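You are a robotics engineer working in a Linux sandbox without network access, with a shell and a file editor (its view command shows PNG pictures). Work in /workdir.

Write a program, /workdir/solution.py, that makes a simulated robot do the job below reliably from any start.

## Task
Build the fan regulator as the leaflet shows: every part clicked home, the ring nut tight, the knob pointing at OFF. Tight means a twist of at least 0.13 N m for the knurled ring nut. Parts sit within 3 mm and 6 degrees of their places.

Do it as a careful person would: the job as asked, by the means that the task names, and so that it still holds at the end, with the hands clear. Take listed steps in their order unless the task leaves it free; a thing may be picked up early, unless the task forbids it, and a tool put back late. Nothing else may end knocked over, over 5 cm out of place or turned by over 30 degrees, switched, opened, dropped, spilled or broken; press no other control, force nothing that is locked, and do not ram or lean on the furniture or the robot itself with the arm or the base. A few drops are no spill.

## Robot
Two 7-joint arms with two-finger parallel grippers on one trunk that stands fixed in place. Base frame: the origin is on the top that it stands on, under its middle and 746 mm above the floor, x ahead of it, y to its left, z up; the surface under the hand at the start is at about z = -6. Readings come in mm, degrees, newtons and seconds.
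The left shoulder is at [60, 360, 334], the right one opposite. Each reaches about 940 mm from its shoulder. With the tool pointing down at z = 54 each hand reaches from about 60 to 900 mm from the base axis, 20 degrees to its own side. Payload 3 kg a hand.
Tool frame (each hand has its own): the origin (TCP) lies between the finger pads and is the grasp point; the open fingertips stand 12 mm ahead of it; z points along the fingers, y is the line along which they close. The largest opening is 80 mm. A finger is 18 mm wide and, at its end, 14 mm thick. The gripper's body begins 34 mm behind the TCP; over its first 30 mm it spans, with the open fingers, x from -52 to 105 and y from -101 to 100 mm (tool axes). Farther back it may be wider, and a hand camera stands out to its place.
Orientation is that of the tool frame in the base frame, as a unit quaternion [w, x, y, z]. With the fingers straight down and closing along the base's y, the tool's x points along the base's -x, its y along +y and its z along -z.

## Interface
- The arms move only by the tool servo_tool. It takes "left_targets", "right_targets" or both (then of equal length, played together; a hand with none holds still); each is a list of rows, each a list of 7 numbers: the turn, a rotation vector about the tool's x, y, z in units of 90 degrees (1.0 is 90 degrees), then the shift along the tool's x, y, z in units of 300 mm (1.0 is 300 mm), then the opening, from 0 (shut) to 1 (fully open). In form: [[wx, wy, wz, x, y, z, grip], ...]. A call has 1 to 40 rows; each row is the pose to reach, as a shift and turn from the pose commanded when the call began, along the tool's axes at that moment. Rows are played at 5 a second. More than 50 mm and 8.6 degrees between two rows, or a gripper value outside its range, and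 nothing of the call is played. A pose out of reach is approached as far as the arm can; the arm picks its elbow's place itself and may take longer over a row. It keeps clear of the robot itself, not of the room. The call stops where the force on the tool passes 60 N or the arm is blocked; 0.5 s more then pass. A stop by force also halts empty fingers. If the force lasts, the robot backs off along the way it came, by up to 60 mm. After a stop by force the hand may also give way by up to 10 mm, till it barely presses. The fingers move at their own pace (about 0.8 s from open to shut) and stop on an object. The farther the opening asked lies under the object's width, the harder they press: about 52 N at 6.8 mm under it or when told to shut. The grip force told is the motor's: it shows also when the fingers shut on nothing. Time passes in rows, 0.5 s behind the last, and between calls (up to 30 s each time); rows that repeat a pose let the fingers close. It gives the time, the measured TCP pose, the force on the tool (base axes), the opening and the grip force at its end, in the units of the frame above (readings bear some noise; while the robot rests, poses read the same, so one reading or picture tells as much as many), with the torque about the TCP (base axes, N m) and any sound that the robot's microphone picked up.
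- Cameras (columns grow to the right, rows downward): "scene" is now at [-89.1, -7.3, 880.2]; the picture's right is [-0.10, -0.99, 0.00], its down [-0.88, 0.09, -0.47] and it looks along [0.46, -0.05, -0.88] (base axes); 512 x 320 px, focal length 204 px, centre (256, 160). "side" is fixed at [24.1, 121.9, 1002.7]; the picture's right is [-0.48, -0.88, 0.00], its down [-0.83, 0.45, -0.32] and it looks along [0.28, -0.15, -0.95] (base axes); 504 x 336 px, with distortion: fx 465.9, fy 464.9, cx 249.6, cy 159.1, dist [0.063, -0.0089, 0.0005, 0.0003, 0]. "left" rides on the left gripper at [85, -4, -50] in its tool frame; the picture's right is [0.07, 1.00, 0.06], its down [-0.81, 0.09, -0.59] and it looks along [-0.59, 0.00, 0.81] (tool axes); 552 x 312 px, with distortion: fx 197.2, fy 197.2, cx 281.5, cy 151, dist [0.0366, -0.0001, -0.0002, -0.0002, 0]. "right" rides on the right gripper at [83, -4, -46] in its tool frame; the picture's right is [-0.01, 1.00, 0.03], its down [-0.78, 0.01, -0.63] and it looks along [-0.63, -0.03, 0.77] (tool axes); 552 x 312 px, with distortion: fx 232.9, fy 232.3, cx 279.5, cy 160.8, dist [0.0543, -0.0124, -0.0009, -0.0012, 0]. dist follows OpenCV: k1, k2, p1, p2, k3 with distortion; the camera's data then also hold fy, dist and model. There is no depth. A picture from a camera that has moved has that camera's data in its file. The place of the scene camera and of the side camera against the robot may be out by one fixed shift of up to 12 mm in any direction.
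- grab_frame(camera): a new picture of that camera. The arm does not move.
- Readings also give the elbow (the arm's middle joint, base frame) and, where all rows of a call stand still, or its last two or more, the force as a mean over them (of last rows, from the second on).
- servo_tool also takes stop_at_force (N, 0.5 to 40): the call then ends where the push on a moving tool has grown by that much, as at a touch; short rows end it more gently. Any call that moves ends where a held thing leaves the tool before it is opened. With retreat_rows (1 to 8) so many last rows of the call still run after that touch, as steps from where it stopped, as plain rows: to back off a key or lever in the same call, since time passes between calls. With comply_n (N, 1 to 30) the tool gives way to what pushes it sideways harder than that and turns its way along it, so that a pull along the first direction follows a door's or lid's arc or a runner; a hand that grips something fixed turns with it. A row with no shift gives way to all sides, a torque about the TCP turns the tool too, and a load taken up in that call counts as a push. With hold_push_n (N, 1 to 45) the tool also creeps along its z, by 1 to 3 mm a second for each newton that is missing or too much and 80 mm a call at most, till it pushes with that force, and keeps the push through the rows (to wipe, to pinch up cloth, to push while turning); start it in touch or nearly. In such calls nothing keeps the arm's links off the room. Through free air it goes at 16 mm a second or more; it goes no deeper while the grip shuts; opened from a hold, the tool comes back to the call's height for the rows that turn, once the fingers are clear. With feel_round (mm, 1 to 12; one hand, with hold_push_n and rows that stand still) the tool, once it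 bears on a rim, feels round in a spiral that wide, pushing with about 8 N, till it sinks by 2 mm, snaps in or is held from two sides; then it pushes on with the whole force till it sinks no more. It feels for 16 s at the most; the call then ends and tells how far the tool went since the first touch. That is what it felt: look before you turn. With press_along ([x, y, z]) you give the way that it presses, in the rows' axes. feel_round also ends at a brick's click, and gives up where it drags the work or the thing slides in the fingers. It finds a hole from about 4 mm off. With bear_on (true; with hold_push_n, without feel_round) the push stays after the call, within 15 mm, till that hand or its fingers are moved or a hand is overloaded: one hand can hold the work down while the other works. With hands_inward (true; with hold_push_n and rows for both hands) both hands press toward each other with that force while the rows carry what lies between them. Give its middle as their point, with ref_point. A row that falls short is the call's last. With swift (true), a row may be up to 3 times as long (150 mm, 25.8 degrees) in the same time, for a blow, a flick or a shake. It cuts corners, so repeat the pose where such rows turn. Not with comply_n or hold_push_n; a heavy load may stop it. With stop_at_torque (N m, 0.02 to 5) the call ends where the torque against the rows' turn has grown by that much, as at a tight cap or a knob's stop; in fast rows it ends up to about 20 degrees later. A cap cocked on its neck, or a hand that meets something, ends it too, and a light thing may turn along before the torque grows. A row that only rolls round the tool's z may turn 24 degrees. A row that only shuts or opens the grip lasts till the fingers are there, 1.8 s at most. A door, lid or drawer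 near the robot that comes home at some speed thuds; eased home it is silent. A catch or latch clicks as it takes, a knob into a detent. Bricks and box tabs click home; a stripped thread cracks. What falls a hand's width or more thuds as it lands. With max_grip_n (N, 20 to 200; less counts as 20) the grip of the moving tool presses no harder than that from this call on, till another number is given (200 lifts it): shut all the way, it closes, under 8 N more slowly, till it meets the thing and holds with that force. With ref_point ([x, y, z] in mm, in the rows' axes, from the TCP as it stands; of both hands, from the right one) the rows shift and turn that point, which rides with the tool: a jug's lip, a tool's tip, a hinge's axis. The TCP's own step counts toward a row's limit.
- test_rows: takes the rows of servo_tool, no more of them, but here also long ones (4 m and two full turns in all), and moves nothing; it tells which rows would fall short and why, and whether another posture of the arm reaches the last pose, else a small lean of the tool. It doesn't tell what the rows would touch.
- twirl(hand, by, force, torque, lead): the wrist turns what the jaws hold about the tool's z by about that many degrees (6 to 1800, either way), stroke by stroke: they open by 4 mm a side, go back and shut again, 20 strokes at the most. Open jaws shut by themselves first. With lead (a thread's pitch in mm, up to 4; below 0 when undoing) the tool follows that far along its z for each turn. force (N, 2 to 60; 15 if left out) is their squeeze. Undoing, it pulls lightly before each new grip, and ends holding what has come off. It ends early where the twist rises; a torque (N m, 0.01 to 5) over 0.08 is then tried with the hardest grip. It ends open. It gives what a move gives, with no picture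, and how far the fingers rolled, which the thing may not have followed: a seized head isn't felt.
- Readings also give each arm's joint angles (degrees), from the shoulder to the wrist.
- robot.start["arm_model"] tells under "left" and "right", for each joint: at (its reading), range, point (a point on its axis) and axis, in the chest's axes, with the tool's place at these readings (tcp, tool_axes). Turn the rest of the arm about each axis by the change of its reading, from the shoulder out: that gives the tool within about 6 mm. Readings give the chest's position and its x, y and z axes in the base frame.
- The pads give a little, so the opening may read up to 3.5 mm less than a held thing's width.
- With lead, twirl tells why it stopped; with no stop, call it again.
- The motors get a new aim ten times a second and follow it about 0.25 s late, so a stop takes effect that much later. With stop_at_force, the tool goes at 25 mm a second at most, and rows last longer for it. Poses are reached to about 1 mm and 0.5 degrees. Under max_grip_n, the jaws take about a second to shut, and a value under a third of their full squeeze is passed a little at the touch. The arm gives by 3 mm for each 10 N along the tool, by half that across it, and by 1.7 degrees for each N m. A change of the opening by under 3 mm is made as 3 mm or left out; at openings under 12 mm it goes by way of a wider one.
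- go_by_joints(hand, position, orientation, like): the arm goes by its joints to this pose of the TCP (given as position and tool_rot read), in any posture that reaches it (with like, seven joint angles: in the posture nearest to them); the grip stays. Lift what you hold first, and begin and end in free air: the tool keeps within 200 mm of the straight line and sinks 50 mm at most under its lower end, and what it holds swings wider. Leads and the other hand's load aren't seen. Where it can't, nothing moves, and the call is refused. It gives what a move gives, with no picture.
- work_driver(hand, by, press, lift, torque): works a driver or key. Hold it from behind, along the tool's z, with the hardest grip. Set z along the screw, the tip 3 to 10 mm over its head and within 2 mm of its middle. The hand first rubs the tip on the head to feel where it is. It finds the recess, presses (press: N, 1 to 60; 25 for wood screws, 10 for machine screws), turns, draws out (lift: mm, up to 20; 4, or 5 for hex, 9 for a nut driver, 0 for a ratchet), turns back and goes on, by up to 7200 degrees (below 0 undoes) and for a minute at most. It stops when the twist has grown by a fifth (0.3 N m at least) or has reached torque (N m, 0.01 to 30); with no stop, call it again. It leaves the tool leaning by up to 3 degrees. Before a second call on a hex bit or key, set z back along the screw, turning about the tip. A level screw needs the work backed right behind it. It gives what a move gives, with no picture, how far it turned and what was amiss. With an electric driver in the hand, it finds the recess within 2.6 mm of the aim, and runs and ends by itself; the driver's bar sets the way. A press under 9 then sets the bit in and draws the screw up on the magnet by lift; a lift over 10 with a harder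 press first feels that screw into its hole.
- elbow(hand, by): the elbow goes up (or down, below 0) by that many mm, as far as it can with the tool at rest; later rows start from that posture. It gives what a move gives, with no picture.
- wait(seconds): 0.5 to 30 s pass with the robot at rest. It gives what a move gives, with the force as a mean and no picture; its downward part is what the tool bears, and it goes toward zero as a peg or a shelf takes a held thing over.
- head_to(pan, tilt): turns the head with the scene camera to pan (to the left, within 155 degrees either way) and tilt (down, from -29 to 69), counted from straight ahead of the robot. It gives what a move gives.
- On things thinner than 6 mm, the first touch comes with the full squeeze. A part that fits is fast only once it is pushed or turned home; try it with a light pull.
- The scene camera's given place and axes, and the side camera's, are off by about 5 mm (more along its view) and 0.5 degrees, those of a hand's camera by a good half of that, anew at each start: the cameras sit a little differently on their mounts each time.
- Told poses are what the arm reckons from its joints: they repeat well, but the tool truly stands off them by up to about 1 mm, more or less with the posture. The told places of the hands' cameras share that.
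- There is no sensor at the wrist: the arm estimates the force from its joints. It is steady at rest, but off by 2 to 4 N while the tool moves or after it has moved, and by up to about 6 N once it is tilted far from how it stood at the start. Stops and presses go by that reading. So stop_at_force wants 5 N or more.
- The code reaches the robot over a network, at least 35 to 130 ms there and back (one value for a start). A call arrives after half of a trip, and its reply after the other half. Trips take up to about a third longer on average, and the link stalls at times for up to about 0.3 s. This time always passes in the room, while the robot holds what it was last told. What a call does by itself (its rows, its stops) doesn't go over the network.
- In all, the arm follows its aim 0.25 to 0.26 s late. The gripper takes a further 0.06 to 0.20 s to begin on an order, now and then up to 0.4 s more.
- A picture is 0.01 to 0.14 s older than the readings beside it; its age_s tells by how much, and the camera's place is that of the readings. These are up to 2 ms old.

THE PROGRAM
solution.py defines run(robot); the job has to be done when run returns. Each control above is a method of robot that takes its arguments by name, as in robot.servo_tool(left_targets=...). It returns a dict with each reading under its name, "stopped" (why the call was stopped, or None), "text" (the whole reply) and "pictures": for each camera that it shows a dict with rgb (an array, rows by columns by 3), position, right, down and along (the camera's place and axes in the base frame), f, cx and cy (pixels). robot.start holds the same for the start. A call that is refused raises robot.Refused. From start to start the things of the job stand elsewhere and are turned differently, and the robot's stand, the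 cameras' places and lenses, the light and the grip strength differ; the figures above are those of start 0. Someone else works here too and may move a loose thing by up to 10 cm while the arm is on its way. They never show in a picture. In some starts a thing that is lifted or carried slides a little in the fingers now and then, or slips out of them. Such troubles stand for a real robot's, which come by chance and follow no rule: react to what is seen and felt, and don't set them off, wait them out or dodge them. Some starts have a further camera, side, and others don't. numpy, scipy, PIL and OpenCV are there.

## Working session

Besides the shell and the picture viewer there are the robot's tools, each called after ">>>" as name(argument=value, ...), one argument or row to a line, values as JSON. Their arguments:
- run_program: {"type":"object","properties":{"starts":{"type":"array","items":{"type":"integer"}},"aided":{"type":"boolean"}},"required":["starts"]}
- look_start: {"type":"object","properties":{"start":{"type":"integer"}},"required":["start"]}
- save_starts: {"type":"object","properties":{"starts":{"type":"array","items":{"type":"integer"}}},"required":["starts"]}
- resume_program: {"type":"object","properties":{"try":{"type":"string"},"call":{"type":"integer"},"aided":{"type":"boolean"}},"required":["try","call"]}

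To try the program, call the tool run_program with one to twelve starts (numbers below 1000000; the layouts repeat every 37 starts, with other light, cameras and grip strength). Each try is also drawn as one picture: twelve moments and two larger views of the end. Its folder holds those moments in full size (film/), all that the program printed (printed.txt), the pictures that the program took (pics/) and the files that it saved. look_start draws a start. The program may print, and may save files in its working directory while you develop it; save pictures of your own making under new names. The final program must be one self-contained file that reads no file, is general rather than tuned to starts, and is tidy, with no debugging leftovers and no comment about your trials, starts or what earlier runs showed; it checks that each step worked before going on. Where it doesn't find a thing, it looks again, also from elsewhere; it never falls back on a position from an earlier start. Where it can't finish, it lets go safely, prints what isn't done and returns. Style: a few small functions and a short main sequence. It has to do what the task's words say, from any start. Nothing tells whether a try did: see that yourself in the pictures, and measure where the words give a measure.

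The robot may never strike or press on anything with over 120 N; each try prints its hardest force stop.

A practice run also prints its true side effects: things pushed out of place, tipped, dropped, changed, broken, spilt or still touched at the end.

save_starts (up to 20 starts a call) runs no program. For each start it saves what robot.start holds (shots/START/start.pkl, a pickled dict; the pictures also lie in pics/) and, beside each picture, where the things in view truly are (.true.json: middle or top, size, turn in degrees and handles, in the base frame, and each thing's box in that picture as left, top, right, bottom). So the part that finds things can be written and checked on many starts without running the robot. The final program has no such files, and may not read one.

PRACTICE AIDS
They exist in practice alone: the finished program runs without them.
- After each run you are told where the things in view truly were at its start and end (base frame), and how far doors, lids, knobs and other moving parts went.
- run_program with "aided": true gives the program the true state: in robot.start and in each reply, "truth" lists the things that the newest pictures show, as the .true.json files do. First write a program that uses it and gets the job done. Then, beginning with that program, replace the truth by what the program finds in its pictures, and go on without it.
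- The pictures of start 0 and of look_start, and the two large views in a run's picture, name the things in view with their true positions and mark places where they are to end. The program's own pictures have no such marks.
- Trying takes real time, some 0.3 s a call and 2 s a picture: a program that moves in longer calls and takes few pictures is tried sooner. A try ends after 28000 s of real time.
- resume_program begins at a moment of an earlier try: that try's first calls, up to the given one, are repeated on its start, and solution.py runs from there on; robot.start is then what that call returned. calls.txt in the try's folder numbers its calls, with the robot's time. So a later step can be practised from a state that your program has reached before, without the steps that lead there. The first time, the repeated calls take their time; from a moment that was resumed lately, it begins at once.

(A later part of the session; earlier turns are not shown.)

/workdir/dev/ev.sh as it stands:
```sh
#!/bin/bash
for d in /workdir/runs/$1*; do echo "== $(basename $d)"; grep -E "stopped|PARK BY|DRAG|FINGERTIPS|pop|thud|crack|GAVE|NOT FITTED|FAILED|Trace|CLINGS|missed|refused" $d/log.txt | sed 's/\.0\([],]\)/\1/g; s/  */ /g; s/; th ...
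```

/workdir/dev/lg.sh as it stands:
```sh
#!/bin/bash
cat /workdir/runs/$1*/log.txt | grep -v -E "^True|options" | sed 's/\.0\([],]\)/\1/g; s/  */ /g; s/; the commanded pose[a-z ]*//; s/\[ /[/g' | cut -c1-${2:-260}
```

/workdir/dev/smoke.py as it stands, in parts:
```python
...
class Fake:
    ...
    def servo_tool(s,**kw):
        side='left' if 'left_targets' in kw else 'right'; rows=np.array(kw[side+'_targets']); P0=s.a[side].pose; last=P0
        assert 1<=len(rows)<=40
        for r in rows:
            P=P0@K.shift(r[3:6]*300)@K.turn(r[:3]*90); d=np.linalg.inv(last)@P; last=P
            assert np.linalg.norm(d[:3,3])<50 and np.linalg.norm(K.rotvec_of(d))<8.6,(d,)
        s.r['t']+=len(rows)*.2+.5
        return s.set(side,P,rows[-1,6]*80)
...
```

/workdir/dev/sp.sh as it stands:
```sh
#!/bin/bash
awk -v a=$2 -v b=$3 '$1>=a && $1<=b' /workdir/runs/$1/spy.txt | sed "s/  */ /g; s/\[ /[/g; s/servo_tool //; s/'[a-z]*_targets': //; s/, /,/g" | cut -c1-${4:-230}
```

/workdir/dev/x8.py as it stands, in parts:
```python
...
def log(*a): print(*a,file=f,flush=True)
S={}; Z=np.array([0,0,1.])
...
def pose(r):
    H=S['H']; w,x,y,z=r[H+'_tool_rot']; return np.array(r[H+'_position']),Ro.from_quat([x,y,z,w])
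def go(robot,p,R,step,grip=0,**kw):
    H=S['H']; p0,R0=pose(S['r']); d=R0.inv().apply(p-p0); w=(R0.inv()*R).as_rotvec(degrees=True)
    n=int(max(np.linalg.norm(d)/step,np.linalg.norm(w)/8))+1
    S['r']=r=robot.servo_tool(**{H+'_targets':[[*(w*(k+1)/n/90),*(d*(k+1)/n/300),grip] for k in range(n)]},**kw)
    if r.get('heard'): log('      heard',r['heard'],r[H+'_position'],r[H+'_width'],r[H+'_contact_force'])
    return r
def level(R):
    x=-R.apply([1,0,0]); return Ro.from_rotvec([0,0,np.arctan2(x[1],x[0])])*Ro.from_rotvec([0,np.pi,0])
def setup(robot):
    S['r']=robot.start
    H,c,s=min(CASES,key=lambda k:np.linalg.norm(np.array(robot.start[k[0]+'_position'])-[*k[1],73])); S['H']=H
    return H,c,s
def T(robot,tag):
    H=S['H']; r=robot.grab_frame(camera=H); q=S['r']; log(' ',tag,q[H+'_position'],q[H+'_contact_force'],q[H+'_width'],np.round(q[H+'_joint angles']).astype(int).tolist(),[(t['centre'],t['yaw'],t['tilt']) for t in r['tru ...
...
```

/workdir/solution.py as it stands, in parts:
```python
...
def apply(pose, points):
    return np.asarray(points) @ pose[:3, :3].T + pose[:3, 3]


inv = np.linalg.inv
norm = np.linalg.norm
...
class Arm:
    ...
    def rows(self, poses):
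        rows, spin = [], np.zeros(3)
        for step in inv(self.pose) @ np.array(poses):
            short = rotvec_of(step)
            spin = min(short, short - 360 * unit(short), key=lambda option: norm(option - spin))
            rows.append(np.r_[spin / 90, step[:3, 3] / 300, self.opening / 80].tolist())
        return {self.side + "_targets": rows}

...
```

```bash
cd /workdir/dev; ./ev.sh 051 8; ./lg.sh 051_start1011 200 | grep -vE " short |ELBOW| stock " | head -70
```

```text
== 051_start1001
== 051_start1002
 FAILED the part can't be carried there t731 call 442
 twirl 11.0 f its thread and is still held [0.03 -0.82 0.1 ] [-0.6 -0.7 -2. ] 28.1 pop 142 None
 twirl 300.0 [-0.17 -0.02 -1.53] [-0.9 -0.6 -1. ] 23.1 pop pop snap 143 None
 twirl 300.0 [0.43 1.28 -0.92] [-0.1 -1.9 1. ] 47.7 pop pop snap 144 None
 twirl 300.0 [-0.27 0.78 -1.01] [0.3 -1.9 -1.4] 28.8 pop pop snap 145 None
 twirl 300.0 [-0.07 -0.12 -1.5 ] [-2. -2.1 -0.2] 23.4 pop pop snap 146 None
 twirl 263.0 t rose to the torque asked for [-0.17 -0.22 -1.08] [-1.4 -0.1 -0.1] 32.5 pop pop snap 147 None
 twirl 1.0 t rose to the torque asked for [-0.37 -0.12 -0.32] [1.4 -2.2 -1.5] 32.2 pop pop snap 148 None
== 051_start1003
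 travel missed left [253.14 -102.14 74.43] [259.3 -94.5 162.9] [34.3 27.2 49.5 122.9 -62.4 83.4 -27.7] None
== 051_start1004
== 051_start1006
== 051_start1008
 FAILED the small capacitor is not where it seemed to be t430 call 247
 stopped stopped in row 4 (left hand): the held thing left the tool[374.3 184.3 116.5] [12.6 6. 20.2 146.3 -14.8 53.8 -176.6]
 FAILED the arm was stopped on its way t530 call 311
 PARK BY JOINTS right [249.9 -90.9 74.6] [-15.8 7.1 61.9 166.5 -31.4 11.9 -73.6]
 FAILED the ceramic resistor is not where it seemed to be t1313 call 768
 twirl 300.0 [-1.8 -0.77 0.38] [1.1 0.3 1.3] 19.3 pop 178 None
 twirl 300.0 [-1.8 -1.27 -0.61] [0.9 1.8 0.3] 16.1 pop 179 None
 twirl 300.0 [-2.9 -1.57 -1.21] [0.1 1.2 0.7] 41.5 pop 180 None
== 051_start1010
== 051_start1011
 press 41.4/6 33.2/32 32.7/36 snap pop
 inspect 36 q0.59/0.59 [-0.1 0.2 0.5] [0. -0.1 -0. ] snap pop @[343.7 9.8 41.9] tilt 0
 FINGERTIPS rotary switch
 travel missed left [343.83 9.52 69.8 ] [345.1 8.8 76.4] [19.5 17. 27.5 145.5 -21.4 20.5 -37.1] None
 lower stopped [-0.83 4.28 -11.97] [-0.1 0.3 -3.1] None 39
 FAILED the hand met something on its way down t372 call 230 snap pop snap
 FAILED the rotary switch is not where it seemed to be t474 call 289 snap pop snap
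 FAILED the rotary switch is not where it seemed to be t565 call 341 snap pop snap
== 051_start1012
 FAILED the hand holds 0 mm instead of 14 mm t871 call 521
== 051_start1013
== 051_start1014
 DRAG right [43.47 -11.65 0. ] [0.07 -0.03 -0.01] [4.7 -0.6 2. ] 126
 twirl 290.0 f its thread and is still held [0.42 0.99 -1.09] [0.1 -1.4 0.9] 49.7 pop 140 None
 twirl 71.0 t rose to the torque asked for [-0.48 0.19 0.41] [-1.5 -1.1 1.4] 27.0 pop pop 141 None
 twirl 2.0 t rose to the torque asked for [-0.68 -0.31 0.01] [0.2 -2. 1.3] 28.7 pop pop 142 None
 inspect 143 q0.64/0.64 [0. -0.1 2.6] [0.6 0.1 -1.4] pop pop @[363.8 -14.7 50.9] tilt 1
 NOT FITTED UNSEATED
 twirl 95.0 t rose to the torque asked for [-0.58 -0.21 -0.2 ] [0.1 -1. 1.6] 16.0 pop pop 149 None
 twirl 2.0 t rose to the torque asked for [0.32 -0.01 0.07] [-0.1 -1. 1.6] 17.8 pop pop 150 None
== 051_start1015
 untwist right [-15. -13. 18. 69. 5. 123. 6.] 
mat q0.69 [344.93 5.23 1.76] leaflet q0.65 [584.97 -104.45 162.05] {}
calibrated left 10 q0.60 [343.82 9.04 2.98] 0.974 [1.34 -0.78 -0.27] {}
calibrated right 10 q0.60 [344.38 8.22 4.03] 0.975 [1.46 2.47 -2.25] {}
leaflet [584.13 -100.29 164.34]
circuit board t131 call 88
 locate ['r20', 'r22'] q0.88 a0.84 @[429.7 209.9 18.1] tilt 0
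 picked right tilt 0->0 cost -7.8 FINAL w 46.2/46.8 t181 call 102
 load 23 q0.79/0.79 [-0.08 -0.1 0.79] [-0. 0.1 -0.2] @[343.6 8.3 60.9] tilt 0
 host 1 q0.51/0.51 [0.2 0.3] [-0.3]
 touch [0.1 0.1 0.3] [-0.6 1.7 1.5] 24 @[344.4 8.2 18.7] tilt 0
 press 29.6/6 29.4/20 28.2/23 snap
 inspect 25 q0.85/0.85 [0.3 0.4 -0.5] [-0.1 -0.2 -0.2] snap @[344.7 8.6 18.2] tilt 0
 host 3 q0.85/0.85 [0.3 0.4] [-0.3]
 FITTED seated
rotary switch t214 call 128
 untwist right [43. -14. -24. 69. -6. 124. 16.] UNWIND ODD [18.3 -2.1 -7.7 48.1 -0.6 133.8 10.2]
 locate ['l28', 'l30'] q0.51 a1.00 @[399.8 338.3 15.7] tilt 90
 picked left tilt 25->50 cost -3.5 w 29.4/29.2 t259 call 154
 locate ['l31', 'l33'] q0.53 a0.62 @[255.2 7. 27. ] tilt 0
 picked left tilt 0->0 cost -6.8 FINAL w 28.6/29.2 t310 call 183
 load 34 q0.46/0.46 [-0.04 0.01 0.21] [0. 0.1 -0. ] @[344.4 9. 82.4] tilt 0
 host 1 q0.93/0.93 [0.2 -0.4] [0.1]
 touch [0.4 0.1 1.2] [-0.1 0.3 0.3] 35 @[344.1 9.4 41.4] tilt 0
 press 41.4/6 33.2/32 32.7/36 snap pop
 host 3 q0.73/0.73 [-0.3 0.1] [0.1]
 inspect 36 q0.59/0.59 [-0.1 0.2 0.5] [0. -0.1 -0. ] snap pop @[343.7 9.8 41.9] tilt 0
 FINGERTIPS rotary switch
 travel missed left [343.83 9.52 69.8 ] [345.1 8.8 76.4] [19.5 17. 27.5 145.5 -21.4 20.5 -37.1] None
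 lower stopped [-0.83 4.28 -11.97] [-0.1 0.3 -3.1] None 39
 FAILED the hand met something on its way down t372 call 230 snap pop snap
 host 3 q0.27/0.43 [-1.2 3.5] [-0.2]
 locate ['l40', 'l42'] q0.30 a-0.06 @[343.1 10.2 44.2] tilt 0
 locate ['l51', 'l53'] q0.21 a0.77 @[334.1 -272.2 40.5] tilt 0
 FAILED the rotary switch is not where it seemed to be t474 call 289 snap pop snap
 host 3 q0.27/0.45 [-1.3 3.6] [-0.1]
 locate ['l54', 'l56'] q0.29 a-0.05 @[343.2 10.3 44.4] tilt 0
 untwist left [38. -13. -20. 69. -5. 124. 15.] 
 locate ['r65', 'r67'] q0.21 a-0.21 @[341.9 6.6 51.6] tilt 0
 FAILED the rotary switch is not where it seemed to be t565 call 341 snap pop snap
 host 3 q0.29/0.44 [-0.7 5. ] [-0.1]
 locate ['r68', 'r70'] q0.26 a-0.08 @[342.4 8.3 48.3] tilt 0
 untwist right [56. -16. -32. 69. -10. 124. 19.] 
 locate ['l79', 'l81'] q0.21 a0.88 @[325. -278.9 36.9] tilt 0
 FAILED the rotary switch is not where it seemed to be t658 call 400 snap pop snap
 host 3 q0.28/0.45 [-1.3 3.5] [-0.]
 locate ['l82', 'l84'] q0.49 a0.19 @[342.9 14.1 47.6] tilt 0
 locate ['l85', 'l87'] q0.49 a0.17 @[343. 14. 47.6] tilt 0
 picked left tilt 0->-0 cost -6.8 FINAL w 28.6/29.2 t697 call 424
 load 88 q0.37/0.38 [-0. 0.08 0.12] [0.1 0. 0. ] @[343. 13.3 83.1] tilt 0
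 host 1 q0.19/0.22 [0.2 -0.6] [-0.3]
 touch [0. 0.1 3.7] [-0.8 1.2 0.5] snap pop snap 89 @[342.5 13.1 41.4] tilt 0
 press snap pop snap
 host 3 q0.31/0.47 [-0.1 -1. ] [-0.3]
 inspect 90 q0.30/0.53 [0.2 1.1 6.1] [-0.1 0.3 -0.1] snap pop snap @[342.7 13. 47.6] tilt 0
 FINGERTIPS circuit board
 press 39.8/6 39.4/45 39.3/51 NO CLICK
 FINGERTIPS rotary switch
 press 85.8/4 84.9/48 84.7/53 NO CLICK
 FITTED seated
small capacitor t769 call 490
 locate ['l93', 'l95'] q0.77 a0.88 @[254.1 -108.3 6.8] tilt 90
 picked left tilt 25->50 cost -3.0 w 16.5/17.1 t800 call 507
 locate ['l96', 'l98'] q0.63 a0.95 @[234.3 16. 10.2] tilt 0
 picked left tilt 0->0 cost -7.6 FINAL w 16.8/17.1 t850 call 537
 load 99 q0.74/0.74 [-0.01 0.01 0.72] [-0. 0. 0.] @[337.9 -11.4 84. ] tilt 0
 host 1 q0.38/0.51 [1.2 6.7] [0.5]
 lower stopped [-0.01 -0.8 4.25] [0.8 0.3 0.9] stopped in row 7 (left hand): the force on the tool changed by as much as was asked's line, as far along as the tool got 100
 FAILED the hand met something on its way down t856 call 543
 host 3 q0.36/0.50 [-1.3 -6. ] [-0.]
```

```bash
cd /workdir/dev; ./sp.sh 051_start1011 186 240 260; cat v2.py v3.py
```

```text
186 t314 l {5} [344.5,9.7,81.2] [-0.1,0.4,-1.7] [-0.1,-0.04,0.08] 28.6 31.3 [22,16,25,146,-18,21,-39] 
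188 t316 l {4,'stop_at_force': 8} [344.3,10.0,52.4] [-0.1,0.2,0.9] [-0.03,0.1,-0.04] 28.6 30.9 [26,20,21,145,-24,17,-35] 
189 t317 l {9,'stop_at_force': 6} [344.3,9.7,41.5] [-0.1,0.3,0.3] [-0.1,0.01,-0.06] 28.6 30.5 [27,22,19,144,-26,16,-33] stopped in row 7 (left hand): the force on the tool changed by as much as was asked; the commanded pose now lies on the row's line,as far al
191 t318 l {2} [344.4,9.5,41.4] [-1.0,1.3,5.8] [-0.06,0.03,-0.04] 28.6 31.2 [27,22,19,144,-26,16,-33] 
192 t319 l {2} [344.4,9.4,41.3] [-2.6,1.5,13.7] [-0.05,0.07,-0.03] 28.6 30.8 [27,22,19,144,-26,16,-33] 
193 t320 l {2} [344.4,9.4,41.2] [-1.3,3.1,18.6] [-0.02,0.07,-0.02] 28.6 31.3 [28,22,19,144,-26,16,-33] 
194 t321 l {2} [344.9,9.3,41.0] [-3.0,5.0,27.0] [-0.03,0.09,-0.01] 28.6 31.0 [28,22,18,144,-26,16,-33] 
195 t322 l {2} [344.7,8.8,39.8] [-3.4,5.2,30.0] [0.0,0.09,0.11] 28.6 31.0 [28,23,18,144,-27,16,-33] 
196 t323 l {2} [345.1,8.6,37.6] [-3.5,3.0,31.2] [0.02,0.11,0.13] 28.6 31.6 [28,23,18,144,-27,15,-32] 
197 t324 l {2} [344.7,8.4,33.6] [-2.7,1.7,26.1] [-0.08,0.06,0.01] 28.8 30.5 [28,24,17,144,-28,15,-32] 
198 t325 l {2} [344.8,8.1,33.2] [-4.7,2.6,32.0] [-0.02,0.03,0.06] 28.8 31.1 [29,24,17,144,-28,15,-32] 
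199 t326 l {2} [344.9,8.6,32.7] [-5.8,4.2,36.2] [0.09,0.22,0.07] 28.8 30.9 [29,24,17,143,-28,15,-32] {'heard': 'snap'}
200 t328 l {5} [344.9,8.5,33.0] [0.5,-2.7,10.5] [0.05,0.12,0.06] 28.6 31.4 [28,24,17,143,-28,15,-32] {'heard': 'pop'}
201 t328 l {2} [343.9,9.9,33.8] [0.6,-0.6,6.3] [-0.12,0.04,-0.01] 28.8 31.2 [28,24,18,144,-27,15,-32] 
202 t330 l {1} [343.7,10.0,33.9] [0.2,0.4,-0.1] [-0.06,-0.04,0.04] 37.8 0.1 [28,24,18,144,-27,15,-32] 
203 t332 l {3} [343.5,10.2,66.8] [0.3,1.0,-1.2] [-0.06,-0.03,-0.01] 37.8 0.0 [24,18,23,146,-22,19,-36] 
205 t334 l {4} [341.3,1.4,98.0] [0.7,0.4,-2.2] [0.0,0.15,-0.01] 80.1 0.1 [24,13,26,146,-14,23,-28] 
208 t339 l {22} [352.4,10.4,97.8] [0.0,-0.2,-0.6] [-0.15,0.18,-0.01] 80.1 0.1 [42,12,7,146,-4,23,83] 
211 t346 l {30} [342.7,14.7,97.7] [0.9,0.0,-0.3] [0.04,0.06,-0.05] 80.1 0.0 [14,13,34,147,-19,23,-80] 
212 t349 l {12} [338.4,15.7,98.4] [1.6,0.7,-0.2] [-0.09,0.05,0.01] 80.1 0.1 [0,15,46,147,-27,25,-140] 
214 t351 l {1} [338.5,15.8,98.4] [1.6,0.7,0.0] [-0.08,0.05,0.02] 0.0 24.3 [0,15,46,147,-27,25,-140] 
216 t355 l {18} [344.4,9.4,78.6] [-3.0,5.1,27.2] [0.05,0.09,0.04] 0.0 23.7 [20,16,27,146,-22,20,-36] {'heard': 'snap'}
217 t356 wait r {'seconds': 0.5} [432.7,-294.6,772.1] [-0.9,1.3,0.4] [-0.3,-0.11,0.01] 80.1 0.0 [18,-2,-8,48,-1,134,10] 
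218 t357 l {1} [344.7,8.9,78.5] [-5.1,8.3,41.5] [0.13,0.19,-0.02] 0.0 24.2 [20,16,27,146,-22,21,-36] 
219 t358 l {1} [345.0,8.7,78.3] [-6.9,9.1,54.9] [-0.05,0.16,0.09] 0.0 24.2 [20,17,28,146,-21,21,-37] 
220 t359 l {1} [344.7,8.6,76.8] [0.4,0.2,0.5] [-0.2,0.12,-0.02] 5.0 15.4 [20,17,27,146,-22,21,-36] stopped in row 1 (left hand): the force on the tool passed its limit at 70 N (the readings are from after the stop); the commanded pose is now the measured one {
221 t360 l {1} [345.1,8.8,76.4] [-3.4,0.1,9.2] [0.06,-0.03,0.05] 4.5 19.4 [20,17,28,146,-21,20,-37] {'stops so far': '1,the hardest at 70 N'}
223 t367 l {28} [343.9,8.6,73.0] [-0.9,0.7,16.2] [-0.08,0.2,0.04] 4.8 31.1 [82,18,-27,145,23,21,111] {'stops so far': '1,the hardest at 70 N'}
224 t368 wait r {'seconds': 0.5} [432.9,-294.4,771.9] [-0.8,1.9,-0.8] [-0.34,-0.06,-0.05] 80.1 0.0 [18,-2,-8,48,-1,134,10] {'stops so far': '1,the hardest at 70 N'}
225 t369 l {1} [344.0,8.5,73.0] [-0.7,1.6,20.0] [-0.04,0.19,0.04] 4.8 31.2 [82,18,-27,145,23,21,111] {'stops so far': '1,the hardest at 70 N'}
226 t370 l {1} [343.8,8.7,72.7] [-2.1,0.2,23.8] [-0.02,0.23,0.06] 5.0 31.1 [82,18,-27,146,23,20,111] {'stops so far': '1,the hardest at 70 N'}
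227 t370 l {1} [344.0,8.5,72.1] [-2.5,0.6,26.3] [-0.03,0.0,0.01] 5.0 30.8 [82,18,-27,145,23,21,111] {'stops so far': '1,the hardest at 70 N'}
228 t371 l {1} [344.0,8.7,72.0] [-3.0,-0.4,30.0] [-0.07,0.04,-0.01] 5.0 30.9 [82,18,-27,145,23,20,111] {'stops so far': '1,the hardest at 70 N'}
229 t372 l {2,'stop_at_force': 8} [343.0,13.8,74.3] [-0.1,0.3,-3.1] [-0.14,-0.07,-0.09] 5.0 31.2 [82,17,-28,146,22,20,112] {'stops so far': '1,the hardest at 70 N'}
231 t373 l {1} [343.0,13.6,74.6] [-0.1,0.3,-3.2] [-0.15,-0.07,-0.08] 5.0 31.3 [82,17,-28,146,22,20,112] {'stops so far': '1,the hardest at 70 N'}
232 t374 l {1} [343.0,13.6,74.6] [-0.1,0.4,-3.0] [-0.15,-0.08,-0.09] 5.0 30.8 [82,17,-28,146,22,20,112] {'stops so far': '1,the hardest at 70 N'}
234 t377 l {9} [352.2,10.9,89.2] [1.3,0.2,-1.8] [0.02,0.1,-0.03] 79.8 0.0 [73,14,-20,146,13,22,71] {'stops so far': '1,the hardest at 70 N'}
237 t382 l {22} [341.1,1.5,88.7] [0.5,0.9,1.1] [-0.01,0.08,0.02] 79.8 0.0 [53,13,-1,146,0,22,-38] {'stops so far': '1,the hardest at 70 N'}
240 t387 l {19} [337.9,15.7,89.3] [0.7,0.4,-1.0] [-0.09,-0.06,-0.01] 79.8 0.0 [31,12,18,148,-11,21,-151] {'stops so far': '1,the hardest at 70 N'}
from util import *
import sys
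S=load(sys.argv[1]); tags=sys.argv[2].split(',')
ims=[gam(s['pic']['rgb'],0.75) for i,s in enumerate(S) if s['tag'] in tags or str(i) in tags]
print([i for i,s in enumerate(S) if s['tag'] in tags or str(i) in tags])
mont(ims,int(sys.argv[3]),flip=True,scale=float(sys.argv[4]))
from util import *
import sys
M=module('a_core.py','b_fit.py')
TN={'cover':'regulator cover','ring nut':'knurled ring nut','knob':'regulator knob'}
ims=[]; half=int(sys.argv[1]); sc=float(sys.argv[2]); cols=int(sys.argv[3])
for a in sys.argv[4:]:
    run,ids,*name=a.split(':'); S=load(run); V,arms=views_of(S,M.View,told=False)
    for i in map(int,ids.split(',')):
        v=V[i]; nm=name[0] if name else TN.get(v.tag,v.tag); t=[t for w in V[:i+1] for t in w.truth if t['name']==nm][-1]
        c=np.round(v.project(np.array(t['centre'],float)))-half
        im=gam(cv2.warpAffine(v.rgb,np.array([[sc,0,-c[0]*sc],[0,sc,-c[1]*sc]]),(int(2*half*sc),)*2,flags=cv2.INTER_CUBIC),0.7)[::-1,::-1].copy()
        cv2.putText(im,str(i),(3,14),0,0.5,(255,255,0)); ims.append(im)
mont(ims,cols)
```

```bash
cd /workdir/dev && export OMP_NUM_THREADS=1 && python v2.py 051_start1011 34,35,36,38,39,40 2 1.5; ls -la m.png
```

```text
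[34, 35, 36, 38, 39, 40]
-rw-r--r-- 1 agent agent 3106306 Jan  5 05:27 m.png
```

View /workdir/dev/m.png

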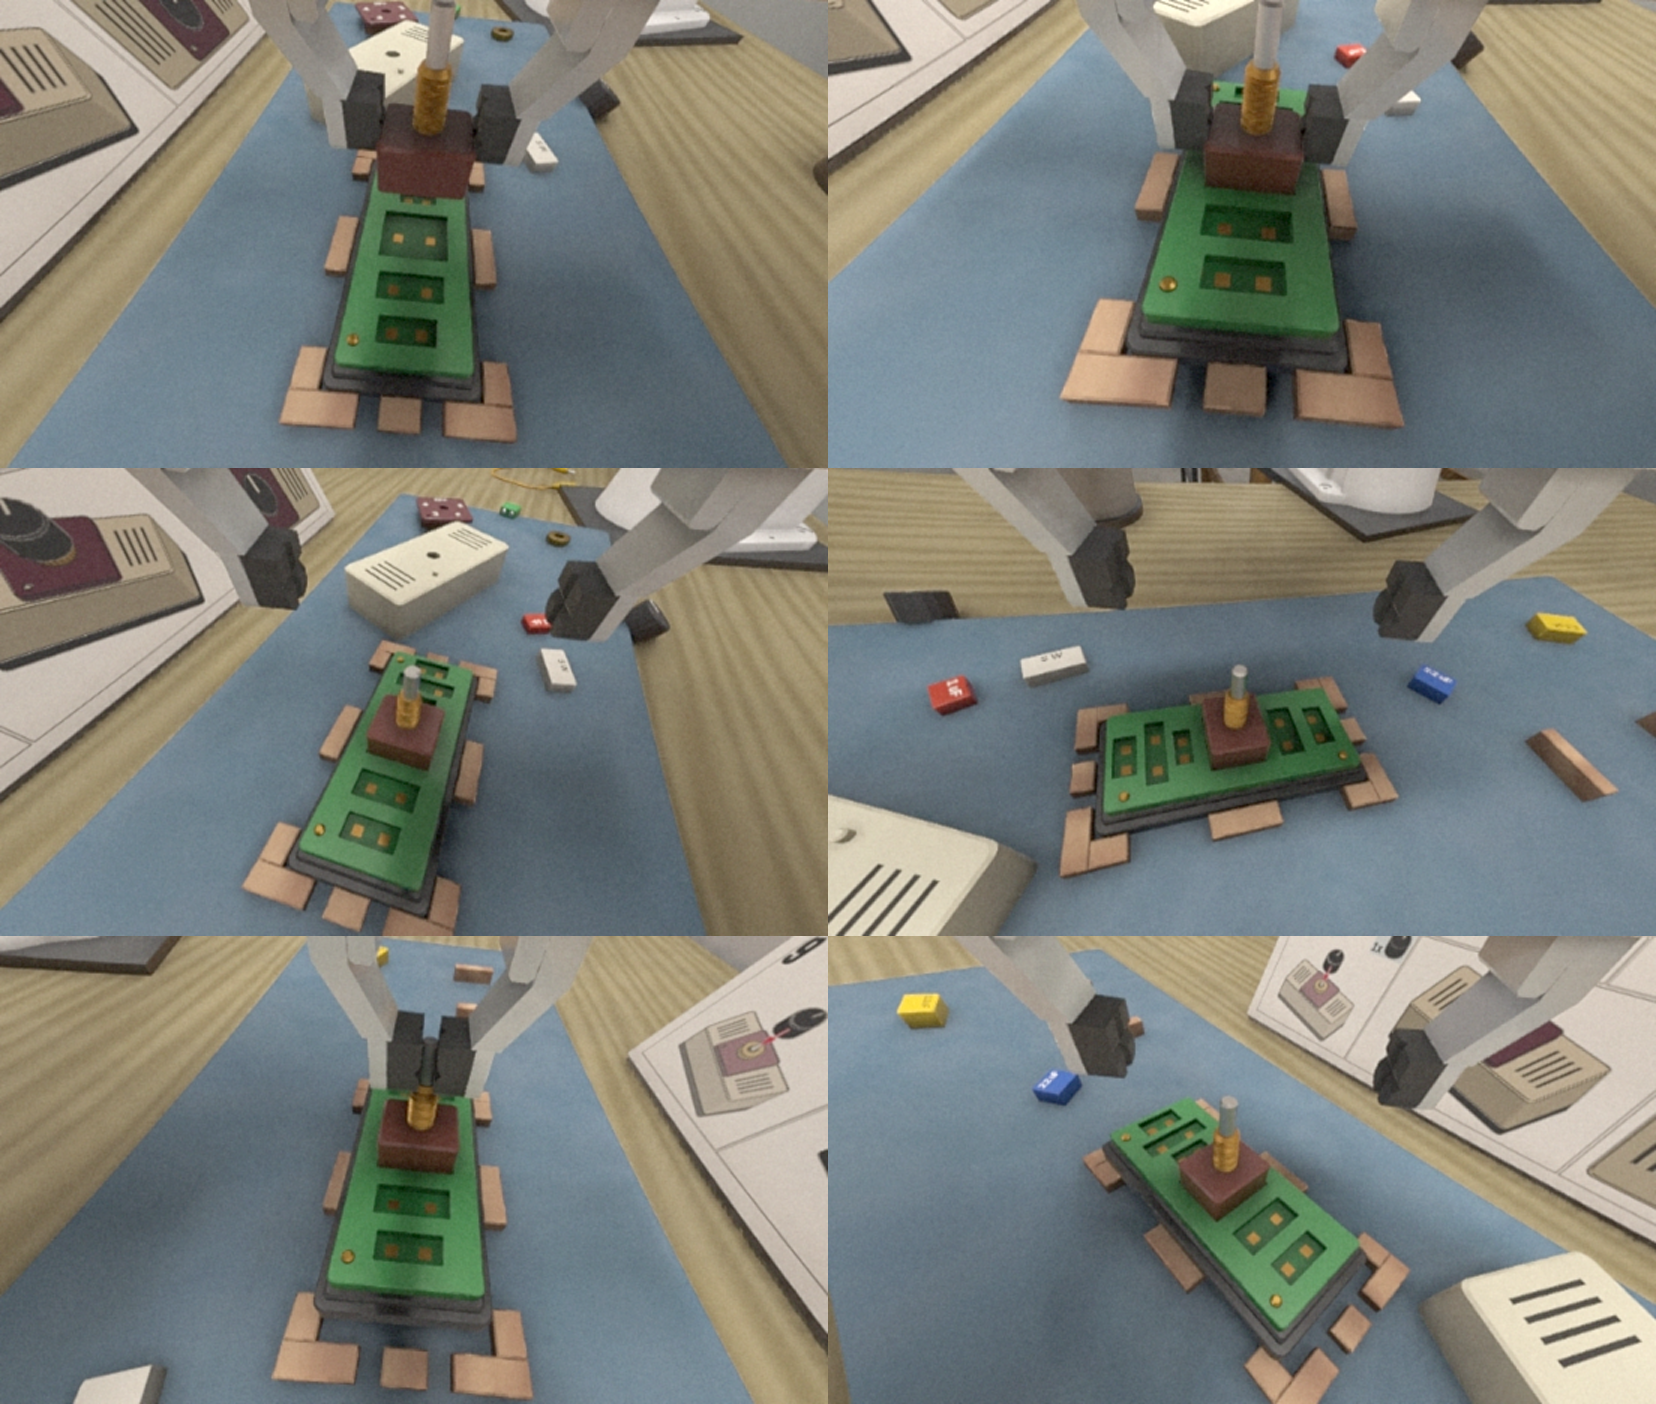

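```bash
cd /workdir/dev && for s in 1008 1002 1014; do echo "=== $s"; ./lg.sh 051_start$s 200 | grep -vE " short |ELBOW| stock " | sed -n '/^ring nut t/,$p'; grep -n "passed its limit" ../runs/051_start$s/spy.txt | cut -c1-200; done; ./lg.sh 051_start1008 200 | grep -E "host|calibr|^[a-z]"
```

```text
=== 1008
ring nut t1707 call 1013
 locate ['l173', 'l175'] q0.85 a0.94 @[248. -178.6 10.4] tilt 0
 picked left tilt 0->0 cost -7.5 FINAL w 20.7/22.7 t1737 call 1029
 load 176 q0.62/0.62 [-0. -0. -0.05] [-0. 0. -0.] @[356.4 87.1 83.9] tilt 0
 host 1 q0.95/0.95 [-0.4 0. ] [0.]
 touch [0.2 -0.1 13.4] [2.8 1.9 1.2] 177 @[356.5 87.4 51.3] tilt 0
 twirl 300.0 [-1.8 -0.77 0.38] [1.1 0.3 1.3] 19.3 pop 178 None
 twirl 300.0 [-1.8 -1.27 -0.61] [0.9 1.8 0.3] 16.1 pop 179 None
 twirl 300.0 [-2.9 -1.57 -1.21] [0.1 1.2 0.7] 41.5 pop 180 None
 twirl 300.0 [-2.8 -0.47 -0.51] [1.9 -0.8 0.7] 34.0 pop 181 None
 twirl 300.0 [-2.3 -1.37 -1.3 ] [-0.5 2.6 0.6] 25.2 pop 182 None
 twirl 300.0 [-2.7 -0.77 -1. ] [0. 1.1 -1.4] 47.5 pop 183 None
 twirl 300.0 [-1.6 -0.97 -0.6 ] [0.5 -0.6 -0.3] 20.2 pop 184 None
 twirl 172.0 t rose to the torque asked for [-2.3 -0.47 -0.62] [0.9 0.9 1.7] 17.1 pop 185 None
 twirl 2.0 t rose to the torque asked for [-0. 0.73 -0.52] [1.1 0.4 2. ] 19.0 pop 186 None
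 host 3 q0.84/0.84 [-0.8 -0.3] [-0.6]
 inspect 187 q0.56/0.56 [0.2 -0.1 2.1] [0.6 -0.3 0.5] pop @[355.9 87. 53.4] tilt 1
 FINGERTIPS rotary switch
 press 81.2/4 80.7/44 80.7/50 snap
 FINGERTIPS dial plate
 press 60.1/6 59.7/50 59.7/56 snap
 FITTED seated
knob t2045 call 1137
 locate ['l190', 'l192'] q0.47 a0.94 @[250.9 32.7 14.5] tilt 0
 picked left tilt 0->-0 cost -7.6 FINAL w 27.5/28.9 t2075 call 1153
 load 193 q0.55/0.55 [-0.48 -0.03 0.47] [-0. 2.4 0.2] @[355.6 87.5 88.2] tilt 2
 host 1 q0.94/0.94 [0.7 -0.7] [0.6]
 touch [-0.7 0.1 11.9] [-0.5 0.1 -1. ] 194 @[355.7 87.1 65.9] tilt 0
 touch [0.2 0. 11.1] [-0.3 0.1 -1.3] 195 @[355.7 87.1 65.9] tilt 0
 touch [1.2 -0.7 11.5] [-1. -0.5 -0.6] 196 @[355.7 87.1 65.9] tilt 0
 touch [-0.5 0.1 11.9] [0. -0.4 1.1] 197 @[355.7 87.1 65.9] tilt 0
 touch [0.7 1.2 -0.1] [-0.1 2.7 -0.1] snap 198 @[355.7 87.1 65.9] tilt 0
 press 71.7/6 71.7/6 snap
 host 3 q0.76/0.75 [0.6 -1. ] [0.6]
 inspect 199 q0.39/0.44 [-0.1 0.1 -0.3] [-0. 0. -20.8] snap @[356.1 86.1 65.6] tilt 0
 NOT FITTED UNSEATED
 locate ['l202', 'l204'] q0.39 a0.37 @[356.3 86. 65.5] tilt 0
 picked left tilt 0->-0 cost -7.6 FINAL w 26.9/28.9 t2154 call 1214
 press snap
 host 3 q0.87/0.87 [-0.5 0.2] [0.7]
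 inspect 205 q0.47/0.47 [-0.1 0.2 -0.3] [-0. 0. -2.] snap @[355.7 86.4 65.6] tilt 0
 FITTED seated
real 2161 cpu 193 pics 208
701:1115 t2022 servo_tool l {'left_targets': 2} [357.1, 85.9, 81.2] [-1.7, 1.3, 13.9] [-0.21, -0.12, 0.07] 0.0 0.0 [24, 9, 16, 155, -10, 16, -44] stopped in row 2 (left hand): the force on the tool pa
=== 1002
ring nut t1331 call 830
 untwist right [59. -16. -34. 69. -11. 124. 20.] 
 locate ['l136', 'l138'] q0.96 a0.97 @[221.2 -271.5 10.2] tilt 0
 picked left tilt 0->-0 cost -7.5 FINAL w 20.5/22.9 t1381 call 855
 load 139 q0.68/0.68 [-0.01 -0.01 -0.21] [-0. 0. -0.] @[354. 37.5 83.7] tilt 0
 host 1 q0.97/0.97 [-0.2 0.3] [0.1]
 touch [-0.5 -0.1 13. ] [-0.5 -0.5 1. ] 140 @[352.8 38. 51.7] tilt 0
 twirl 300.0 [0.03 -0.42 -0.81] [-0.4 -1.2 -1.6] 26.5 141 None
 twirl 11.0 f its thread and is still held [0.03 -0.82 0.1 ] [-0.6 -0.7 -2. ] 28.1 pop 142 None
 twirl 300.0 [-0.17 -0.02 -1.53] [-0.9 -0.6 -1. ] 23.1 pop pop snap 143 None
 twirl 300.0 [0.43 1.28 -0.92] [-0.1 -1.9 1. ] 47.7 pop pop snap 144 None
 twirl 300.0 [-0.27 0.78 -1.01] [0.3 -1.9 -1.4] 28.8 pop pop snap 145 None
 twirl 300.0 [-0.07 -0.12 -1.5 ] [-2. -2.1 -0.2] 23.4 pop pop snap 146 None
 twirl 263.0 t rose to the torque asked for [-0.17 -0.22 -1.08] [-1.4 -0.1 -0.1] 32.5 pop pop snap 147 None
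 twirl 1.0 t rose to the torque asked for [-0.37 -0.12 -0.32] [1.4 -2.2 -1.5] 32.2 pop pop snap 148 None
 host 3 q0.89/0.89 [-0.6 -0.7] [-0.7]
 inspect 149 q0.62/0.62 [-0.1 -0. 0.8] [-0.2 0.3 1.8] pop pop snap @[352.2 37.3 52.5] tilt 0
 FINGERTIPS rotary switch
 press 82.0/4 81.4/40 81.4/50 NO CLICK
 FINGERTIPS dial plate
 press 60.6/6 60.2/43 60.2/52 NO CLICK
 FITTED seated
knob t1633 call 955
 locate ['l152', 'l154'] q0.52 a0.96 @[192.3 -127.8 9.6] tilt 33
 picked left tilt 8->32 cost -3.4 w 27.7/29.1 t1672 call 975
 locate ['l155', 'l157'] q0.55 a0.95 @[312.9 -114.5 14.9] tilt 0
 picked left tilt 0->-0 cost -7.6 FINAL w 27.1/29.1 t1713 call 997
 load 158 q0.63/0.63 [-0.54 -0.01 -0.45] [-0. 2.8 0.2] @[352.1 37.1 89.7] tilt 3
 host 1 q0.96/0.96 [0.1 -0.9] [0.8]
 touch [0.7 0. 1.5] [-1.5 0.6 1.5] 159 @[352.2 37.4 66.5] tilt 0
 press 72.1/5 72.1/5 70.8/11 snap
 host 3 q0.86/0.86 [0.7 -1. ] [0.7]
 inspect 160 q0.48/0.48 [-0. -0. -0.4] [-0. 0. 0.4] snap @[352.9 36.3 66.1] tilt 0
 FITTED seated
 untwist left [32. -13. -16. 69. -4. 123. 14.] 
real 1796 cpu 133 pics 163
611:938 t1615 servo_tool l {'left_targets': 2} [353.3, 36.0, 82.0] [-3.5, 0.6, 9.8] [-0.01, -0.21, 0.0] 0.0 0.0 [13, 14, 31, 148, -22, 20, -33] stopped in row 2 (left hand): the force on the tool pass
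=== 1014
ring nut t1185 call 702
 untwist left [43. -14. -24. 69. -7. 124. 16.] 
 locate ['r123', 'r125'] q0.77 a0.97 @[183.4 -350.3 -1.9] tilt 0
 DRAG right [43.47 -11.65 0. ] [0.07 -0.03 -0.01] [4.7 -0.6 2. ] 126
 dragged [43.27 -11.53 0.19] [3.5 -0.3 5.6] 127 None
 locate ['l128', 'l130'] q0.72 a0.97 @[226.6 -361.6 -2.6] tilt 0
 picked left tilt 0->0 cost -7.5 FINAL w 19.4/22.1 t1292 call 746
 load 131 q0.59/0.59 [-0. -0.04 -0.16] [-0. 0. -0.] @[365.1 -15. 78.9] tilt 0
 host 1 q0.97/0.97 [0.1 -0.2] [0.1]
 touch [-0.4 -0.1 13.5] [-0.3 -0.9 2.4] 132 @[364.4 -14.8 48.3] tilt 0
 twirl 300.0 [0.12 0.49 -1.19] [-0.7 -1.3 0.9] 29.0 133 None
 twirl 300.0 [0.12 1.09 -1.72] [0.7 -0.9 0.6] 22.9 134 None
 twirl 300.0 [0.52 0.69 -0.85] [0.2 -2.1 1.1] 45.6 135 None
 twirl 300.0 [-0.68 -0.31 -1.88] [1.2 -0.8 1.1] 22.1 136 None
 twirl 300.0 [-0.48 -0.11 -1.11] [-0.3 -1. 1.1] 18.4 137 None
 twirl 300.0 [0.52 1.09 -1.84] [-0.1 -1.4 1.5] 43.0 138 None
 twirl 300.0 [-0.18 0.39 -0.47] [-0.3 -0.8 1.4] 28.0 139 None
 twirl 290.0 f its thread and is still held [0.42 0.99 -1.09] [0.1 -1.4 0.9] 49.7 pop 140 None
 twirl 71.0 t rose to the torque asked for [-0.48 0.19 0.41] [-1.5 -1.1 1.4] 27.0 pop pop 141 None
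 twirl 2.0 t rose to the torque asked for [-0.68 -0.31 0.01] [0.2 -2. 1.3] 28.7 pop pop 142 None
 host 3 q0.96/0.96 [-0.6 0.2] [-0.7]
 inspect 143 q0.64/0.64 [0. -0.1 2.6] [0.6 0.1 -1.4] pop pop @[363.8 -14.7 50.9] tilt 1
 NOT FITTED UNSEATED
 locate ['l146', 'l148'] q0.66 a0.36 @[363.6 -14.8 50.9] tilt 0
 picked left tilt 0->0 cost -7.5 FINAL w 20.1/22.1 t1598 call 833
 twirl 95.0 t rose to the torque asked for [-0.58 -0.21 -0.2 ] [0.1 -1. 1.6] 16.0 pop pop 149 None
 twirl 2.0 t rose to the torque asked for [0.32 -0.01 0.07] [-0.1 -1. 1.6] 17.8 pop pop 150 None
 host 3 q0.92/0.92 [-0.3 -0.3] [1.]
 inspect 151 q0.67/0.67 [-0. 0. 2.2] [-0.1 0. -4.6] pop pop @[363.5 -14.9 50.5] tilt 0
 FINGERTIPS rotary switch
 press 78.0/4 77.7/46 77.7/54 snap
 FINGERTIPS dial plate
 press 57.4/6 57.1/45 57.1/53 snap
 FITTED seated
knob t1700 call 895
 locate ['l154', 'l156'] q0.49 a0.95 @[231.2 -116.2 13.1] tilt 0
 picked left tilt 0->0 cost -7.6 FINAL w 26.2/28.1 t1735 call 911
 load 157 q0.61/0.61 [-0.24 -0.09 0.65] [-0.1 1.7 -2.5] @[363.4 -15.3 84.8] tilt 2
 host 1 q0.97/0.97 [1.1 -0.5] [-0.3]
 touch [0.5 -0.1 11.5] [-0.7 -0.1 2.4] 158 @[363.4 -14.9 62.5] tilt 0
 touch [0. 0.5 0.8] [0. -1.4 1.6] 159 @[363.4 -14.9 62.5] tilt 0
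 press 69.2/6 68.8/36 67.8/42 snap
 host 3 q0.94/0.94 [1.1 -0.5] [-0.3]
 inspect 160 q0.56/0.55 [-0. 0.2 0.2] [-0. 0. -2.4] snap @[364.6 -15.2 62.7] tilt 0
 FITTED seated
 untwist left [57. -16. -33. 69. -10. 124. 19.] 
real 1879 cpu 123 pics 163
mat q0.40 [364.64 91.83 9.93] leaflet q0.47 [588.67 30.81 170.33] {}
calibrated left 10 q0.60 [360.96 89.03 6.52] 0.962 [1.18 -1.35 6.61] {}
calibrated right 10 q0.69 [361. 89.09 6.13] 0.962 [1.87 -0.91 -0.15] {}
leaflet [582.67 27.83 166.54]
circuit board t129 call 82
 host 1 q0.58/0.58 [0.1 -0. ] [0.1]
 host 3 q0.88/0.88 [0.7 -0.8] [-0.]
rotary switch t239 call 130
 host 1 q0.89/0.88 [0.1 0.1] [-0.1]
 host 3 q0.81/0.81 [-0.1 0.2] [-0.1]
small capacitor t378 call 211
 host 3 q0.90/0.90 [0.1 -0.1] [0.]
 host 3 q0.83/0.83 [0.3 -0. ] [-0.]
 host 1 q0.37/0.88 [-5.3 -2. ] [0.4]
 host 3 q0.86/0.86 [-0.3 -0.1] [0.1]
medium capacitor t854 call 506
 host 1 q0.93/0.93 [0. 0.4] [-0.]
 host 3 q0.74/0.74 [0.2 -0.1] [0.]
large capacitor t980 call 579
 host 1 q0.93/0.93 [-0.1 0.5] [0.]
 host 3 q0.75/0.75 [-0.1 -0.3] [-0.]
terminal block t1108 call 655
 host 1 q0.91/0.91 [0.2 0.6] [-0.]
 host 3 q0.77/0.77 [-0.2 0. ] [0.]
ceramic resistor t1298 call 759
 host 3 q0.90/0.90 [0. 0.] [-0.]
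 host 1 q0.91/0.91 [0.3 0.2] [0.1]
 host 3 q0.63/0.51 [0.4 -0.2] [0.1]
cover t1542 call 911
 host 1 q0.60/0.49 [-0.4 0.1] [-0.4]
 host 3 q0.82/0.82 [-0.4 0.4] [-0.]
dial plate t1646 call 971
 host 1 q0.90/0.90 [-0.2 -0.2] [0.1]
 host 3 q0.67/0.68 [0.4 1.4] [-0.]
ring nut t1707 call 1013
 host 1 q0.95/0.95 [-0.4 0. ] [0.]
 host 3 q0.84/0.84 [-0.8 -0.3] [-0.6]
knob t2045 call 1137
 host 1 q0.94/0.94 [0.7 -0.7] [0.6]
 host 3 q0.76/0.75 [0.6 -1. ] [0.6]
 host 3 q0.87/0.87 [-0.5 0.2] [0.7]
real 2161 cpu 193 pics 208
```

```bash
cd /workdir/dev && sed '/^def run(robot)/,$d' x8.py > x9.py && cat >> x9.py <<'EOF'
def roll(robot,c,z0,z1,by,grip,step=22):
    H=S['H']; p0,R0=pose(S['r']); n=int(abs(by)/step)+1; rows=[]
    d=R0.inv().apply(np.r_[c,z1]-p0)
    for k in range(1,n+1): rows.append([0,0,by*k/n/90,0,0,(z0-z1)*k/n/300,grip])
    try: S['r']=r=robot.servo_tool(**{H+'_targets':rows})
    except robot.Refused as e: log('refused',e); return roll(robot,c,z0,z1,by,grip,8)
    return r
def settle(robot,goal,grip):
    R=level(pose(S['r'])[1]); go(robot,goal,R,8,grip=grip)
    for _ in range(3):
        p=pose(S['r'])[0]
        if np.linalg.norm(p-goal)>0.5: go(robot,p+.6*(goal-p),R,8,grip=grip)
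def show(tag,c):
    H=S['H']; q=S['r']; log(' ',tag,(np.array(q[H+'_position'])-[*c,0]).round(1),q[H+'_contact_force'],q[H+'_width'],q[H+'_grip_force'],np.round(q[H+'_joint angles']).astype(int)[[0,2,6]],q.get('heard') or '',(q['stopped'] or '')[:40])
    for w in str(q.get('heard')).replace(',',' ').split():
        if w in('pop','snap'): S['out']=w=='pop'
def resnap(robot,c,z):
    R=level(pose(S['r'])[1]); top=np.r_[c,92]
    go(robot,top,R,8,grip=.42); go(robot,top,R,8); r=go(robot,top-20*Z,R,2.5,stop_at_force=6)
    for _ in range(3):
        if r.get('heard'): break
        r=go(robot,pose(r)[0]-2.5*Z,R,1.5)
    go(robot,top,R,4); go(robot,top,R,4,grip=.42); S['out']=False
def run(robot):
    H,c,s=setup(robot); top,R0=pose(robot.start); z=top[2]-4.6; lead=1.5*s; S['out']=False; O=30/80
    go(robot,top,R0,5,grip=O); settle(robot,np.r_[c,z],O)
    for k in range(7):
        roll(robot,c,z,z,-100 if k==0 else -260,O); show('back',c)
        if abs(S['r'][H+'_joint angles'][2])>30: S['r']=robot.elbow(hand=H,by=150)
        for name,g,kw in [('full',0,dict(max_grip_n=200)),('20N',0,dict(max_grip_n=20)),('pos',20.5/80,dict(max_grip_n=200))]*2:
            settle(robot,np.r_[c,z],O)
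            S['r']=robot.servo_tool(**{H+'_targets':[[0]*6+[g]]},**kw); show(name,c)
            S['r']=robot.servo_tool(**{H+'_targets':[[0]*6+[O]]})
            if S['r'].get('heard'): show('   open',c)
            if S['out']: resnap(robot,c,z)
        settle(robot,np.r_[c,z],O)
        S['r']=robot.servo_tool(**{H+'_targets':[[0]*7]},max_grip_n=20); show('grip',c)
        roll(robot,c,z,z-lead*260/360,260,0); z-=lead*260/360; show('ROLL',c)
        S['r']=robot.servo_tool(**{H+'_targets':[[0]*6+[O]]}); show('   open',c); T(robot,'')
        if S['out']: resnap(robot,c,z)
EOF
cp x9.py ../solution.py
```

```text
(no output)
```

>>> resume_program(
  try="045_start6",
  call=737,
  aided=true,
)

```text
start 6: the program ran to its end; ended at 1391 s after 237 calls; force stops 0; side effects: the hand isn't clear of fr nut; picture: runs/052_start6/film.png
truly, at the start (base frame, mm): dial plate middle [362.0, -90.0, 19.0], turned -165.0 degrees; circuit board middle [347.0, 386.0, 20.0], turned -72.0 degrees; rotary switch middle [238.0, 340.0, 18.0], turned 46.0 degrees; large capacitor middle [351.0, 501.0, 11.0], turned 39.0 degrees; medium capacitor middle [373.0, 270.0, 10.0], turned 173.0 degrees; small capacitor middle [378.0, 303.0, 9.0], turned -112.0 degrees; ceramic resistor middle [192.0, 11.0, 10.0], turned 173.0 degrees; regulator cover middle [361.0, 60.0, 22.0], turned 4.0 degrees; knurled ring nut middle [177.0, -98.0, -2.0], turned -88.0 degrees; regulator knob middle [149.0, 36.0, 3.0], turned 165.0 degrees; fan regulator leaflet middle [557.0, 176.0, 127.0], turned -91.0 degrees; regulator base middle [309.0, 181.0, 15.0], turned -89.0 degrees
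truly, at the end (base frame, mm): dial plate middle [309.0, 182.0, 44.0], turned -89.0 degrees; circuit board middle [309.0, 182.0, 20.0], turned -89.0 degrees; rotary switch middle [309.0, 182.0, 43.0], turned -88.0 degrees; large capacitor middle [308.0, 207.0, 28.0], turned -89.0 degrees; medium capacitor middle [308.0, 224.0, 27.0], turned -90.0 degrees; small capacitor middle [309.0, 159.0, 26.0], turned 89.0 degrees; ceramic resistor middle [309.0, 148.0, 26.0], turned -89.0 degrees; regulator cover middle [309.0, 182.0, 29.0], turned -89.0 degrees; knurled ring nut middle [309.0, 182.0, 51.0], turned -22.0 degrees; regulator knob middle [149.0, 36.0, 3.0], turned 165.0 degrees; regulator base middle [309.0, 182.0, 15.0], turned -89.0 degrees; regulator kit board middle [300.0, 182.0, 6.0], turned -89.0 degrees; fan regulator leaflet middle [557.0, 176.0, 127.0], turned -91.0 degrees
```

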